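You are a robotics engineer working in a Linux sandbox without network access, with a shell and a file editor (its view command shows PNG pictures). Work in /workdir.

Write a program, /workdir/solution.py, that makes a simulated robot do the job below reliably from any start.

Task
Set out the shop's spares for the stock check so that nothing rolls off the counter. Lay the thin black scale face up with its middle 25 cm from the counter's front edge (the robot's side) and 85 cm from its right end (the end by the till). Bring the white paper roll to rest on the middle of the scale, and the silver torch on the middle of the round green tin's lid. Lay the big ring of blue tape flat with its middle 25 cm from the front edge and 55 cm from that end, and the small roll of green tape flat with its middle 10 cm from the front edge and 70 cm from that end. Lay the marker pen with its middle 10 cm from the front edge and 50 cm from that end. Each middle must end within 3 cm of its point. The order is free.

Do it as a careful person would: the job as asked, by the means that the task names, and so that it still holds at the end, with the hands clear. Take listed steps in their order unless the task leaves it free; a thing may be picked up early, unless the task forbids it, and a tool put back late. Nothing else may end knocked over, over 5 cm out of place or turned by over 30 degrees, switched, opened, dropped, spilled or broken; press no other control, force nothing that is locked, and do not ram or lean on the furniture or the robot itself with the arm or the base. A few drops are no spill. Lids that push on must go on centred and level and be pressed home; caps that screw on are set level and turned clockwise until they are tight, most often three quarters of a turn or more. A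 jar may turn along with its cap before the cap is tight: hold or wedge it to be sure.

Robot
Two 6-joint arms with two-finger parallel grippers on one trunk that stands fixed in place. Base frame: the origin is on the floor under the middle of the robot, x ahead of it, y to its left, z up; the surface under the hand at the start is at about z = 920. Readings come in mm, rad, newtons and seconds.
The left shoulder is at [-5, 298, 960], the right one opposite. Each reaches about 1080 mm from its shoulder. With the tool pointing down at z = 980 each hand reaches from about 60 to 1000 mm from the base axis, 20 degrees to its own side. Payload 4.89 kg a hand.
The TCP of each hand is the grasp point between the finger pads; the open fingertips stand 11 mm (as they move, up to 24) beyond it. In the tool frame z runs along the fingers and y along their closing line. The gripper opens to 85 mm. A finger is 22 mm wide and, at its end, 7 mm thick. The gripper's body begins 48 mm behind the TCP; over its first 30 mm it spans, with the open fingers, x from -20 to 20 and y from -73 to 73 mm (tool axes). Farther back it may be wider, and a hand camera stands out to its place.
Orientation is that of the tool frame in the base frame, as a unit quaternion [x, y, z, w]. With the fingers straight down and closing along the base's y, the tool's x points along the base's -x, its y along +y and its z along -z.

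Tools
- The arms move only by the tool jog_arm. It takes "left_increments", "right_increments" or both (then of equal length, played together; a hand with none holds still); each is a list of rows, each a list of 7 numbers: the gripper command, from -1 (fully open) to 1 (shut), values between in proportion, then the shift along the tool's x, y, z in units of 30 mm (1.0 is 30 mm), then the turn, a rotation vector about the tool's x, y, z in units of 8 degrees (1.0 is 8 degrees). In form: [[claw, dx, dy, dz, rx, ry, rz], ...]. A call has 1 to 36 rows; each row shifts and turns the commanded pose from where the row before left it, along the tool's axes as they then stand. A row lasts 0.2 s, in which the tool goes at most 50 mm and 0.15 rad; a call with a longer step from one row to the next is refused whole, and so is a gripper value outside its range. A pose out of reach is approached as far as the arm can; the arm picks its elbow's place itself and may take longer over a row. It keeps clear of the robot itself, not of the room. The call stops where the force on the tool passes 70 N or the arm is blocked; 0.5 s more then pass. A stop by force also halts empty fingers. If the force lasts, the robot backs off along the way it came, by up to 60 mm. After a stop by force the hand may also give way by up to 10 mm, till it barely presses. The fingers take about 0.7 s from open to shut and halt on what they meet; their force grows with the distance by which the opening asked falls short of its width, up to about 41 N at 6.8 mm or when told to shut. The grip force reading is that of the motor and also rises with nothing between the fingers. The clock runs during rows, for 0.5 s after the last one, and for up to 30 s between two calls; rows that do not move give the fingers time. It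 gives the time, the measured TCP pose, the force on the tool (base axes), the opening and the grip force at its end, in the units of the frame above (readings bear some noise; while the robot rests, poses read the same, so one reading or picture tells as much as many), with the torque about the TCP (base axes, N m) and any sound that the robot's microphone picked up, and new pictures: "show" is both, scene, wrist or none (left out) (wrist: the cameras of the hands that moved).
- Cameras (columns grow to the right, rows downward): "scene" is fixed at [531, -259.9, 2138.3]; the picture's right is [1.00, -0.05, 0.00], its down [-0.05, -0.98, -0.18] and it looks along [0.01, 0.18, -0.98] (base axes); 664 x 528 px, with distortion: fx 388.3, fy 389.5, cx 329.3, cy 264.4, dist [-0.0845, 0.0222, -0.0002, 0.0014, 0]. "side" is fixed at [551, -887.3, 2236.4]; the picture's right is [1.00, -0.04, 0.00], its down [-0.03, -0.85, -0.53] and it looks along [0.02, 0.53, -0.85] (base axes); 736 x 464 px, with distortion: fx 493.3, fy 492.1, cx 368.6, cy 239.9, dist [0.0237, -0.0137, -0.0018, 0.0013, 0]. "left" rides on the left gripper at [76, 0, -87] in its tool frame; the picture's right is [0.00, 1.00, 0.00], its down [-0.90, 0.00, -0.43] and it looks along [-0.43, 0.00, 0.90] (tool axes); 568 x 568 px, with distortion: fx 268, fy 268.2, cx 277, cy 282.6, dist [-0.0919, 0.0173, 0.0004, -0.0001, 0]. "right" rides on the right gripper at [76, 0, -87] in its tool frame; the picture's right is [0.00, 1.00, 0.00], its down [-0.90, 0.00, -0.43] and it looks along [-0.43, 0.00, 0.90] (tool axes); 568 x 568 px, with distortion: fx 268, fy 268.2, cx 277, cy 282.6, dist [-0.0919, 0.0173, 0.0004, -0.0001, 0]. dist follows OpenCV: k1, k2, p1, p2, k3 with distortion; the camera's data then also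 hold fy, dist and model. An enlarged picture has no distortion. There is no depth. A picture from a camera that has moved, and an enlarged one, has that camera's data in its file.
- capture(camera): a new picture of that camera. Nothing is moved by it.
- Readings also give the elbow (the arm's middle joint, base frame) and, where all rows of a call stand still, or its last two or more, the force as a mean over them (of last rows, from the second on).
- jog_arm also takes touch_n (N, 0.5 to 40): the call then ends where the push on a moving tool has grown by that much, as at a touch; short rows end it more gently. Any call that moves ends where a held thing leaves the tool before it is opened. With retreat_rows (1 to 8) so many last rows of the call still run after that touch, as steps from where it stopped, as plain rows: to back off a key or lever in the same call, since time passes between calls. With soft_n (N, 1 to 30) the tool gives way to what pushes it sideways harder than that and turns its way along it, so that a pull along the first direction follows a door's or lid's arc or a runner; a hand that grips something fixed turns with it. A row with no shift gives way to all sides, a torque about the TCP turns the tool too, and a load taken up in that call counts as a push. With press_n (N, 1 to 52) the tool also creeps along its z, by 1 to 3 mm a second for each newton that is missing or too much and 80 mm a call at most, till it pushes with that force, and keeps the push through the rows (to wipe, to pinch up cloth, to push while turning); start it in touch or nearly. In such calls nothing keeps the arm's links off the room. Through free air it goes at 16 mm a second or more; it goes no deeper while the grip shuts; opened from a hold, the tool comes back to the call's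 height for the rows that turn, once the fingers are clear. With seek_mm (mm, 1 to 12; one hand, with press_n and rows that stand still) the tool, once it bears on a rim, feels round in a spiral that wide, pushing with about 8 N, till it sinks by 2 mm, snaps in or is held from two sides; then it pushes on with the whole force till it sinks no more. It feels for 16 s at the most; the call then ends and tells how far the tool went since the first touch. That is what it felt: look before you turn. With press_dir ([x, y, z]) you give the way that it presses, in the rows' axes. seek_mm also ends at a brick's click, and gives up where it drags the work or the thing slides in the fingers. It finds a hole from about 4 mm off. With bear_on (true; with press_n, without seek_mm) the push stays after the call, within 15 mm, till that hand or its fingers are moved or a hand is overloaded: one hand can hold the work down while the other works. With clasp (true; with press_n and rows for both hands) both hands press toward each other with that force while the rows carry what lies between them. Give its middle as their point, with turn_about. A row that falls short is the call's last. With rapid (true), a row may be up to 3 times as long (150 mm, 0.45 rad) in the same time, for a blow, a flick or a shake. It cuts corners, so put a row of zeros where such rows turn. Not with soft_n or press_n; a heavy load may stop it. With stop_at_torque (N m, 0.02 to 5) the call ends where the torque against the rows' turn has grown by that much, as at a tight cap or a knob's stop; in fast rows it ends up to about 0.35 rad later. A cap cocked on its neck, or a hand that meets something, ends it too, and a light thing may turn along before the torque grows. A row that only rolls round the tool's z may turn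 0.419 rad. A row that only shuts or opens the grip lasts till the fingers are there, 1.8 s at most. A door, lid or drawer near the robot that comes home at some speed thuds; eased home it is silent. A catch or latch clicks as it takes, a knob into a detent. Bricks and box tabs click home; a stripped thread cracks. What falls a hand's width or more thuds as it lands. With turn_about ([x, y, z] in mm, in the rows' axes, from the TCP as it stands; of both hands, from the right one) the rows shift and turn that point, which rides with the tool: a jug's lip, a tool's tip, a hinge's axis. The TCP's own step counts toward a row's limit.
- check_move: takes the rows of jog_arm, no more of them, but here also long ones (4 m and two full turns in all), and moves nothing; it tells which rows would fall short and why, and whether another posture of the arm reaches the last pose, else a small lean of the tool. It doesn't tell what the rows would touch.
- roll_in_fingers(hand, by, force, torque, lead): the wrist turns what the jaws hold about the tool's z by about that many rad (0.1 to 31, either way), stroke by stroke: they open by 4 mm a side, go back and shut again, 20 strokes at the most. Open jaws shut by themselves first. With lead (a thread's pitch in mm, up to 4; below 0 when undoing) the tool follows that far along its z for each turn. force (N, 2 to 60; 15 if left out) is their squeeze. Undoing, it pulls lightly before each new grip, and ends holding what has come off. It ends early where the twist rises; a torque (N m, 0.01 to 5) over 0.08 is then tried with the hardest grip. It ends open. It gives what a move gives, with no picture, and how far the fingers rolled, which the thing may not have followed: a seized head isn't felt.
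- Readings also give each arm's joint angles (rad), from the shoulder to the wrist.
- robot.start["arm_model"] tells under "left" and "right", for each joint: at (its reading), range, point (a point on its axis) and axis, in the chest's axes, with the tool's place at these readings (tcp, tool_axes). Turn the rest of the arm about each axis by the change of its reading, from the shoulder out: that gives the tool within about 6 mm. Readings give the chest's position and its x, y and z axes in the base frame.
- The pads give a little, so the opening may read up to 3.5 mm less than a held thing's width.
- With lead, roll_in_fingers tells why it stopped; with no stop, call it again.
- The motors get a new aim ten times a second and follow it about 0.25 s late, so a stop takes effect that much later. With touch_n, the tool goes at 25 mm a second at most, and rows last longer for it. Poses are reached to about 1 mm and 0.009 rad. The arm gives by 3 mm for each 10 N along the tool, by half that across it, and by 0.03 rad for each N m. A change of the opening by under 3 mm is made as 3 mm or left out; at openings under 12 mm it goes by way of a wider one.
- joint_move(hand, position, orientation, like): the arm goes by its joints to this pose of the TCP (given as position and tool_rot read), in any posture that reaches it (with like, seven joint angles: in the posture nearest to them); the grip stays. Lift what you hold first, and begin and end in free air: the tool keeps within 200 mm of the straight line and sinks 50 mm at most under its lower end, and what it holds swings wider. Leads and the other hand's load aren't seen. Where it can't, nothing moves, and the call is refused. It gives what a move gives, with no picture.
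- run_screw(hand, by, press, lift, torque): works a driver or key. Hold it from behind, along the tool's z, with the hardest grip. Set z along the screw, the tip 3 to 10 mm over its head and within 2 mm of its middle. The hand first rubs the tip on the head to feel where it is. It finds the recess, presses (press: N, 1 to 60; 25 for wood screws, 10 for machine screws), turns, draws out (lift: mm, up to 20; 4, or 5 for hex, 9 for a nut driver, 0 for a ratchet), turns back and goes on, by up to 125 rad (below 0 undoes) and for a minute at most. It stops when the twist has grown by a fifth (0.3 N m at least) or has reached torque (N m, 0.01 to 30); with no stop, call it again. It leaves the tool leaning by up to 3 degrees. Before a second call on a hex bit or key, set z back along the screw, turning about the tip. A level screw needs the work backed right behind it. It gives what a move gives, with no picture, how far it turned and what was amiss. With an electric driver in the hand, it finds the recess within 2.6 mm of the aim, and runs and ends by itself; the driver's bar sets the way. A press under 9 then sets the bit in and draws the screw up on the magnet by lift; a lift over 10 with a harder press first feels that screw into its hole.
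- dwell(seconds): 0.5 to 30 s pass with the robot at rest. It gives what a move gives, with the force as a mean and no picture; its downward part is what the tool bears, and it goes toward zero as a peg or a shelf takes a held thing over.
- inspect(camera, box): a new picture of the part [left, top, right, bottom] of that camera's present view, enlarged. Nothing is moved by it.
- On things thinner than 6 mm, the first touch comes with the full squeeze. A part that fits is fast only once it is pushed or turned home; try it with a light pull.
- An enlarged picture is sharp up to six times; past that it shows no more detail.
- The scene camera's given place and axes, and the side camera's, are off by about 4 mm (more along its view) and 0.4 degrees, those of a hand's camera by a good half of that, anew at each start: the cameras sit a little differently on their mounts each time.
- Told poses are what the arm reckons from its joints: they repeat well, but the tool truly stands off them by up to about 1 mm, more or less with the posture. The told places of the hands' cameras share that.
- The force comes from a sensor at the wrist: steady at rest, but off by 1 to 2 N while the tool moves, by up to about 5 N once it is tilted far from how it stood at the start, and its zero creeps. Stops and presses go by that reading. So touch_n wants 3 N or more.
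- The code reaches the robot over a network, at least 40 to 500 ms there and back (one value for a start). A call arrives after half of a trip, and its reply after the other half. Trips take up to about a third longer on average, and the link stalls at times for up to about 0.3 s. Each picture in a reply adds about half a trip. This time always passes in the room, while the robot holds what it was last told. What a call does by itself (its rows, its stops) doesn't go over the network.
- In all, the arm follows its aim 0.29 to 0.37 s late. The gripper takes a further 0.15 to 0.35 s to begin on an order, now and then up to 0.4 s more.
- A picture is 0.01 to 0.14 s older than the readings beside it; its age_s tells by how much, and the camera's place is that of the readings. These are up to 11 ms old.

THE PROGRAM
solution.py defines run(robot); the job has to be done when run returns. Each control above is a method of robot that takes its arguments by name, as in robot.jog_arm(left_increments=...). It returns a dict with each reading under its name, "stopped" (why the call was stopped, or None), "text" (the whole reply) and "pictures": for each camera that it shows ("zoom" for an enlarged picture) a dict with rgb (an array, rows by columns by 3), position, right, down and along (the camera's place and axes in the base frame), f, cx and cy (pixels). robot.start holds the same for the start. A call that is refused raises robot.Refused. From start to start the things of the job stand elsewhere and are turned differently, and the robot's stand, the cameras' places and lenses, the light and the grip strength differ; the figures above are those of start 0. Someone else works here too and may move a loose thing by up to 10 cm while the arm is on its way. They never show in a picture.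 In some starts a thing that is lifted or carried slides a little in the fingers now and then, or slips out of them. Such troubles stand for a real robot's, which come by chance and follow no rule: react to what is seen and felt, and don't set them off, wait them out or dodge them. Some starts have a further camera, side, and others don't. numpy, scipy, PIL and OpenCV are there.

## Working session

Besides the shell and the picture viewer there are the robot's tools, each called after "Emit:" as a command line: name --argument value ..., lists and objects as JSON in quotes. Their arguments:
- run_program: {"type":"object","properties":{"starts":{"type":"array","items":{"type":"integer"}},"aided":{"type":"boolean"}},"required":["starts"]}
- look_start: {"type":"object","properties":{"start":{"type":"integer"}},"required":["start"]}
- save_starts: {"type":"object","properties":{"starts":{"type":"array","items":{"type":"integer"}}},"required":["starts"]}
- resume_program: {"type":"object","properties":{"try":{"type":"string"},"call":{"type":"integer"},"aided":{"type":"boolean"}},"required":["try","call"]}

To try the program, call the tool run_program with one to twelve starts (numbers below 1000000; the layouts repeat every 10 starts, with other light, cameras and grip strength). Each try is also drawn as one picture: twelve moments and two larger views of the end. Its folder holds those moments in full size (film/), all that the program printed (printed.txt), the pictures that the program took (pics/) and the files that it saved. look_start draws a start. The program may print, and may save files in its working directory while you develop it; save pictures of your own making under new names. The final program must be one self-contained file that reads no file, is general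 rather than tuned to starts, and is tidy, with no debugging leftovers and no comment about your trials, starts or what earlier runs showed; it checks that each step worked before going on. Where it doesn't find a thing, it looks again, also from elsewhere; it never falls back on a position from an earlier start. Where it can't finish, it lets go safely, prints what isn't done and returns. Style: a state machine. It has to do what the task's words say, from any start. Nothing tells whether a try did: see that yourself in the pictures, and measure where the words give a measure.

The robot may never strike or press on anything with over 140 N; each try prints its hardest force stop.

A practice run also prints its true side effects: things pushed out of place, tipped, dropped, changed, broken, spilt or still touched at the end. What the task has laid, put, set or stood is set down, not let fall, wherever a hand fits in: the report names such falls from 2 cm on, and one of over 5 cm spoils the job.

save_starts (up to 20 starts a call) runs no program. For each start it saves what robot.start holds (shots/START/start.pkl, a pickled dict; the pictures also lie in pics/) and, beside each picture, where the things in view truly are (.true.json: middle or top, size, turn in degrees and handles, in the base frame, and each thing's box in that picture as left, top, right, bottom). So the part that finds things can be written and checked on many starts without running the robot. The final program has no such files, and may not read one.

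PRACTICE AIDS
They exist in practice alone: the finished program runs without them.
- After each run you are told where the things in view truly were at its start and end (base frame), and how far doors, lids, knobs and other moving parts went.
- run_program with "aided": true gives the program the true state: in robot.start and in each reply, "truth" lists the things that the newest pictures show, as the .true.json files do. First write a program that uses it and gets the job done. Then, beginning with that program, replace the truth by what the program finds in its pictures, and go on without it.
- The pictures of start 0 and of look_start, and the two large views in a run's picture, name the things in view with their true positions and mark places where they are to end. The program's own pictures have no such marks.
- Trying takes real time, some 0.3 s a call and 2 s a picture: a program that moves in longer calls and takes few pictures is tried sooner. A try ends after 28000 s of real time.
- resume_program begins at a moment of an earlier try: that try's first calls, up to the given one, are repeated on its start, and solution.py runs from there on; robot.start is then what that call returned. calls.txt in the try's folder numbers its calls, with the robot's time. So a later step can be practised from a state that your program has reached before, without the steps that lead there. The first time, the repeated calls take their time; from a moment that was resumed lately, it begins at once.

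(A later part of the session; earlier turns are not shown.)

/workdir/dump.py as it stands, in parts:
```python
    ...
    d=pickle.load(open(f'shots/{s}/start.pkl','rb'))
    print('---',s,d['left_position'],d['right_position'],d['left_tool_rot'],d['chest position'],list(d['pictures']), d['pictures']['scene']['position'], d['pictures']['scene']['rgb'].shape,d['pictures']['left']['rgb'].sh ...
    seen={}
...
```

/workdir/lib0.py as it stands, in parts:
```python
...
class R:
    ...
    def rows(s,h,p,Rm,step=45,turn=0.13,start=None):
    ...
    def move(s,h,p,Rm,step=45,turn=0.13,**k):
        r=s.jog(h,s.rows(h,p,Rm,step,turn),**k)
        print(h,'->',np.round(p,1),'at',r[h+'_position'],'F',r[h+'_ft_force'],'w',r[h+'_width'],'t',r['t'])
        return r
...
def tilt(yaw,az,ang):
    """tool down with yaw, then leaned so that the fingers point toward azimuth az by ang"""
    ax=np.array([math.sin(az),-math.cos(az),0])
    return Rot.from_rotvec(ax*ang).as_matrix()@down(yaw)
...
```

```bash
cd /workdir; head -c 7500 runs/003_start0/printed.txt | grep -v -E "^(right_|chest|left_elbow|left_joint)"
```

```text
right -> [ 400 -450 1250] at [400.1, -449.3, 1249.1] F [-0.2, 0.0, 0.4] w 85.1 t 1.6
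left -> [ 596.   65. 1000.] at [595.1, 64.6, 999.4] F [0.2, 0.2, 0.1] w 85.1 t 3.9
left -> [596.  65. 956.] at [596.3, 65.5, 955.6] F [0.1, -0.3, 0.6] w 85.1 t 4.9
stopped stopped in row 9 (left hand): the force on the tool changed by as much as was asked; the commanded pose now lies on the row's line, as far along as the tool got
left -> [596.  65. 940.] at [597.1, 65.3, 948.5] F [-0.8, -0.8, 0.4] w 85.1 t 7.3
t: 7.3
left_position: [597.1, 65.3, 948.5]
left_tool_rot: [0.0, 1.0, 0.0, 0.002]
left_ft_force: [-0.8, -0.8, 0.4]
left_torque: [0.1, -0.1, 0.0]
left_width: 85.1
left_gripper_force: 0.3
left joints allow a turn about the tool's z of: [3.316, -2.618]
stopped in row 9 (left hand): the force on the tool changed by as much as was asked; the commanded pose now lies on the row's line, as far along as the tool got
left -> [597.1  85.3 948.5] at [596.8, 82.0, 947.3] F [-0.2, -8.6, 13.2] w 86.8 t 9.0
   truth kitchen scale ([596.0, 66.0, 929.0], -90.0, 0) t 9.0
t: 9.0
left_position: [596.8, 82.0, 947.3]
left_tool_rot: [-0.001, 1.0, -0.01, 0.001]
left_ft_force: [-0.2, -8.6, 13.2]
left_torque: [-0.45, 0.14, 0.05]
left_width: 86.8
left_gripper_force: 4.2
left joints allow a turn about the tool's z of: [3.316, -2.618]
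stopped stopped in row 2 (left hand): the held thing left the tool; the commanded pose is now the measured one
left -> [ 596.8   82.  1007.3] at [596.6, 84.5, 993.3] F [-0.8, 0.4, 0.4] w 85.1 t 10.2
   truth kitchen scale ([596.0, 66.0, 929.0], -90.0, 0) t 10.2
left -> [ 463.   66. 1000.] at [462.9, 65.8, 999.5] F [-0.3, -0.5, -0.2] w 85.1 t 11.7
left -> [463.  66. 936.] at [462.7, 66.3, 935.8] F [0.1, -0.4, 0.2] w 85.1 t 13.9
left -> [496.  66. 936.] at [495.6, 66.2, 936.5] F [-5.0, -0.6, 1.5] w 85.1 t 16.0
   truth kitchen scale ([616.0, 66.0, 929.0], -90.0, 0) t 16.0
left -> [517.  66. 936.] at [517.3, 65.7, 936.0] F [-3.8, -0.1, 2.3] w 85.1 t 17.9
   truth kitchen scale ([638.0, 66.0, 929.0], -90.0, 0) t 17.9
left -> [538.  66. 936.] at [537.8, 66.5, 936.9] F [-5.6, 0.7, 3.5] w 85.1 t 19.6
   truth kitchen scale ([658.0, 65.0, 929.0], -90.0, 0) t 19.6
left -> [559.  66. 936.] at [559.0, 66.1, 935.5] F [-3.8, 1.1, 3.7] w 85.1 t 21.4
   truth kitchen scale ([680.0, 66.0, 929.0], -90.0, 0) t 21.4
   truth kitchen scale ([680.0, 66.0, 929.0], -90.0, 0) t None
left -> [549.   66.1 935.5] at [549.9, 65.7, 934.7] F [-0.3, -0.5, -0.3] w 85.1 t 22.5
left -> [ 549.    66.1 1035.5] at [548.8, 65.6, 1036.4] F [-0.4, -0.6, -0.2] w 85.1 t 23.8
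   truth kitchen scale ([680.0, 66.0, 929.0], -90.0, 0) t 23.8
real 33.870357275009155
left grip -0.3 w 55.3 gf 0.0 F [0.1, 0.0, -0.2] t 25.4
left -> [ 473.  270. 1040.] at [471.3, 270.1, 1041.2] F [0.2, -0.7, 0.2] w 55.3 t 28.8
left -> [473. 270. 943.] at [473.3, 270.4, 943.6] F [-0.5, -0.1, 0.0] w 55.3 t 30.9
   truth torch ([473.0, 270.0, 942.0], -90.0, 0) t 30.9
left grip 1 w 29.6 gf 40.9 F [0.1, -0.1, 0.6] t 32.7
left -> [ 473.  270. 1060.] at [472.8, 270.4, 1059.8] F [-0.7, 0.0, -2.7] w 29.6 t 34.6
   truth torch ([473.0, 270.0, 1058.0], -90.0, 0) t 34.6
left -> [ 718.  376. 1060.] at [718.3, 375.3, 1059.8] F [0.3, -0.5, -2.0] w 29.6 t 37.2
   truth torch ([719.0, 375.0, 1058.0], -90.0, 0) t 37.2
left -> [ 718.  376. 1027.] at [717.9, 375.4, 1027.1] F [-0.9, -0.3, -1.2] w 29.6 t 38.9
   truth torch ([718.0, 375.0, 1026.0], -90.0, 1) t 38.9
stopped stopped in row 10 (left hand): the force on the tool changed by as much as was asked; the commanded pose now lies on the row's line, as far along as the tool got
left -> [ 718.  376. 1010.] at [718.2, 375.6, 1021.8] F [-0.1, -0.3, -2.2] w 29.6 t 41.5
   truth torch ([719.0, 375.0, 1020.0], -90.0, 0) t 41.5
left grip 0.2094117647058823 w 33.6 gf 0.0 F [0.1, -0.4, 0.0] t 43.1
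   truth torch ([719.0, 375.0, 1020.0], -90.0, 0) t 43.1
   truth torch ([719.0, 375.0, 1020.0], -90.0, 0) t 44.9
   truth torch ([719.0, 375.0, 1020.0], -90.0, 0) t 46.4
   truth torch ([719.0, 375.0, 1020.0], -90.0, 0) t 48.0
left grip -0.28470588235294114 w 54.3 gf 0.1 F [0.2, -0.6, 0.3] t 49.8
   truth torch ([719.0, 375.0, 1020.0], -90.0, 0) t 49.8
left -> [ 718.2  375.7 1102. ] at [717.7, 375.2, 1101.9] F [-0.5, -0.3, -0.2] w 54.3 t 51.7
   truth torch ([719.0, 375.0, 1020.0], -90.0, 0) t 51.7
   truth torch ([719.0, 375.0, 1020.0], -90.0, 0) t 55.4
   truth torch ([719.0, 375.0, 1020.0], -90.0, 0) t 59.0
   truth torch ([719.0, 375.0, 1020.0], -90.0, 0) t 62.5
left -> [ 400  450 1250] at [400.2, 449.1, 1251.1] F [-0.4, -0.9, -0.2] w 54.3 t 65.9
right -> [ 781.  -73. 1040.] at [781.1, -73.1, 1040.5] F [0.1, -0.7, 0.3] w 85.1 t 69.5
right -> [781. -73. 955.] at [781.5, -73.0, 954.7] F [0.1, 0.2, 0.2] w 85.1 t 71.5
   truth till roll ([781.0, -73.0, 953.0], 145.0, 0) t 71.5
right grip 1 w 62.9 gf 40.0 F [0.0, 0.6, 0.4] t 73.9
right -> [ 781.  -73. 1000.] at [781.4, -72.9, 998.6] F [-0.4, 0.3, -1.0] w 62.9 t 75.3
   truth till roll ([781.0, -73.0, 997.0], 145.0, 0) t 75.3
right -> [ 680.   66. 1000.] at [680.5, 66.1, 1000.2] F [0.1, -0.4, -1.2] w 62.9 t 77.5
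   truth till roll ([680.0, 66.0, 998.0], 145.0, 1) t 77.5
right -> [680.  66. 979.] at [679.4, 66.3, 978.8] F [-0.2, 0.5, -0.6] w 62.9 t 78.8
   truth till roll ([679.0, 66.0, 977.0], 145.0, 1) t 78.8
stopped stopped in row 10 (right hand): the force on the tool changed by as much as was asked; the commanded pose now lies on the row's line, as far along as the tool got
right -> [680.  66. 960.] at [679.5, 66.3, 973.0] F [-0.4, 0.3, 0.7] w 62.9 t 81.3
   truth till roll ([680.0, 66.0, 971.0], 145.0, 0) t 81.3
right grip -0.5976470588235296 w 68.0 gf 0.0 F [-0.4, 0.4, 0.3] t 82.9
   truth till roll ([680.0, 67.0, 971.0], 145.0, 0) t 82.9
   truth till roll ([680.0, 67.0, 971.0], 145.0, 0) t 84.5
   truth till roll ([680.0, 67.0, 971.0], 145.0, 0) t 86.1
   truth till roll ([680.0, 67.0, 971.0], 145.0, 0) t 87.7
right grip -1 w 84.7 gf 0.1 F [-0.2, 0.3, 0.6] t 89.4
   truth till roll ([680.0, 67.0, 971.0], 145.0, 0) t 89.4
right -> [ 679.5   66.3 1053. ] at [679.6, 66.1, 1052.9] F [0.3, 0.1, -0.4] w 84.7 t 91.3
   truth till roll ([680.0, 67.0, 971.0], 145.0, 0) t 91.3
   truth till roll ([680.0, 67.0, 971.0], 145.0, 0) t 95.0
   truth till roll ([680.0, 67.0, 971.0], 145.0, 0) t 98.8
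   truth till roll ([680.0, 67.0, 971.0], 145.0, 0) t 102.4
   truth till roll ([680.0, 67.0, 971.0], 145.0, 0) t 106.0
   truth till roll ([680.0, 67.0, 971.0], 145.0, 0) t 109.6
real 149.677350044
```

View /workdir/runs/003_start0/film.png

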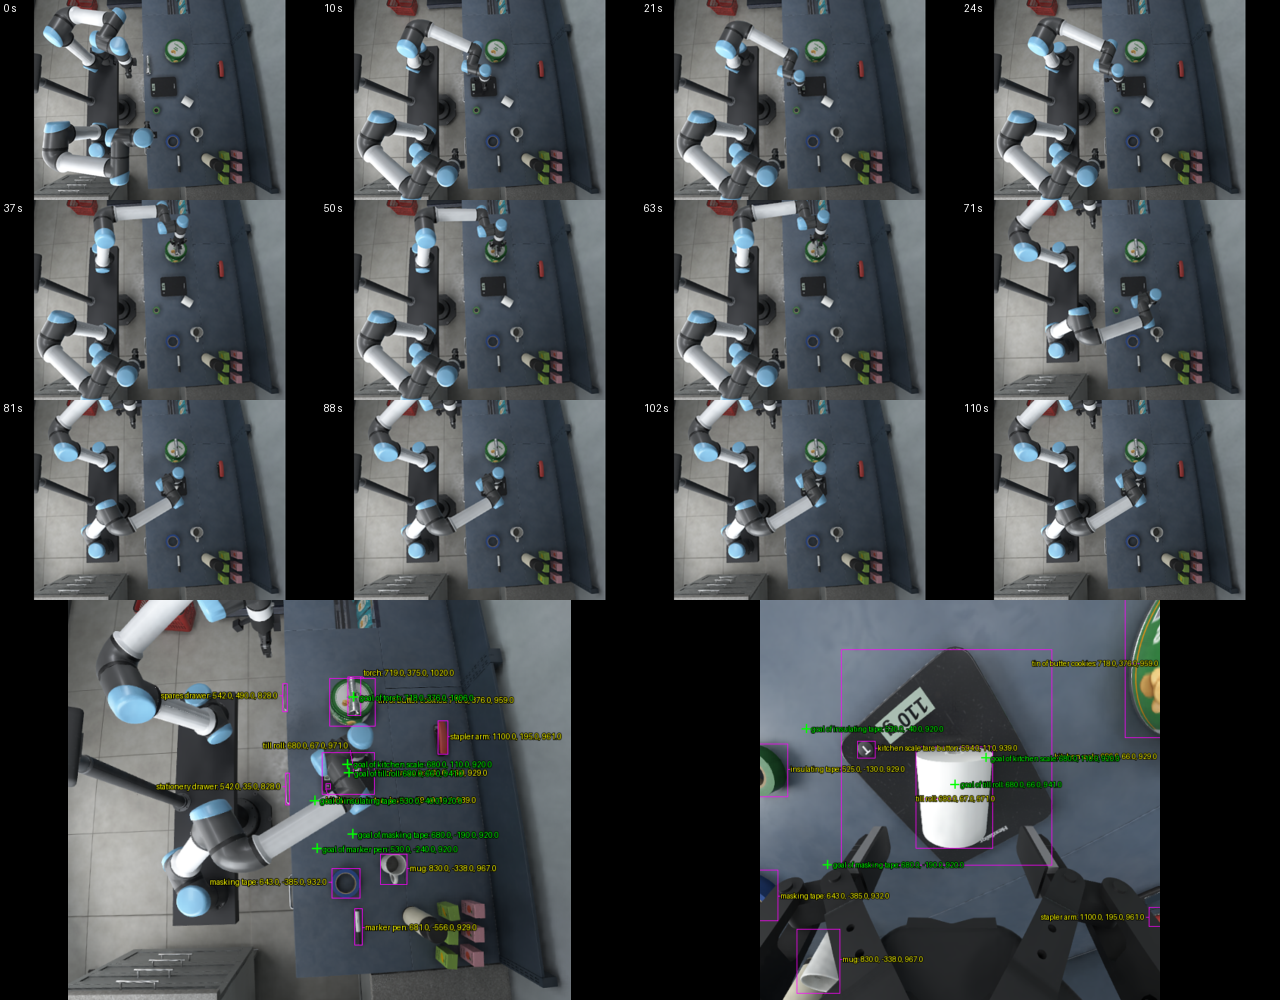

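```bash
cd /workdir; cat > solution.py <<'E'
import sys,time; sys.path.insert(0,'/workdir')
from lib0 import *
def run(robot):
    T={t['name']:t for t in robot.start['truth']}
    r=R(robot); data=[]
    def keep(tag,o,cams=None):
        tr={t['name']:t for t in o.get('truth',[])}
        for n,t in tr.items():
            if n in T and 'centre' in t and np.linalg.norm(np.subtract(t['centre'],T[n]['centre']))>3: print('MOVED',n,T[n]['centre'],T[n]['yaw'],t['centre'],t['yaw'],tag)
        T.update(tr)
        data.append(dict(tag=tag,pictures=o['pictures'],truth=dict(T),state={k:v for k,v in r.last.items() if k not in('pictures','truth')}))
    def both(pl,Rl,pr,Rr,**k):
        a=r.rows('left',pl,Rl); b=r.rows('right',pr,Rr); n=max(len(a),len(b))
        a+=[[-1,0,0,0,0,0,0]]*(n-len(a)); b+=[[-1,0,0,0,0,0,0]]*(n-len(b))
        r.last=robot.jog_arm(left_increments=a,right_increments=b,**k); print(r.last['stopped'],r.last['left_position'],r.last['right_position'],r.last['t'])
        return r.last
    t0=time.time()
    o=both([540,330,1380],tilt(0,0,0.26),[540,-370,1380],tilt(0,0,0.26),show='both'); keep('over',o); print(list(o['pictures']),time.time()-t0)
    o=both([380,330,1380],tilt(0,0,0.5),[380,-370,1380],tilt(0,0,0.5),show='both'); keep('park',o); print(time.time()-t0)
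    for h,n in [('left','torch'),('left','tin of butter cookies'),('left','kitchen scale'),('right','till roll'),('right','insulating tape'),('right','masking tape'),('right','marker pen')]:
        if n not in T: continue
        c=np.array(T[n]['centre']); b=np.array([60,420 if h=='left' else -420]); d=c[:2]-b
        yaw=0
        if n in('torch','marker pen','till roll'): yaw=math.radians((T[n]['yaw']+91)%180-91)
        if n=='till roll': r.move('left',[380,330,1380],tilt(0,0,0.5))
        Rm=tilt(yaw,math.atan2(d[1],d[0]),float(np.clip((np.linalg.norm(d)-740)/300,0,0.5)))
        o=r.move(h,c-Rm[:,2]*(150 if n!='tin of butter cookies' else 180),Rm,show='wrist'); keep(n,o)
    print(time.time()-t0)
    pickle.dump(data,open('data.pkl','wb'))
E
```

```text
(no output)
```

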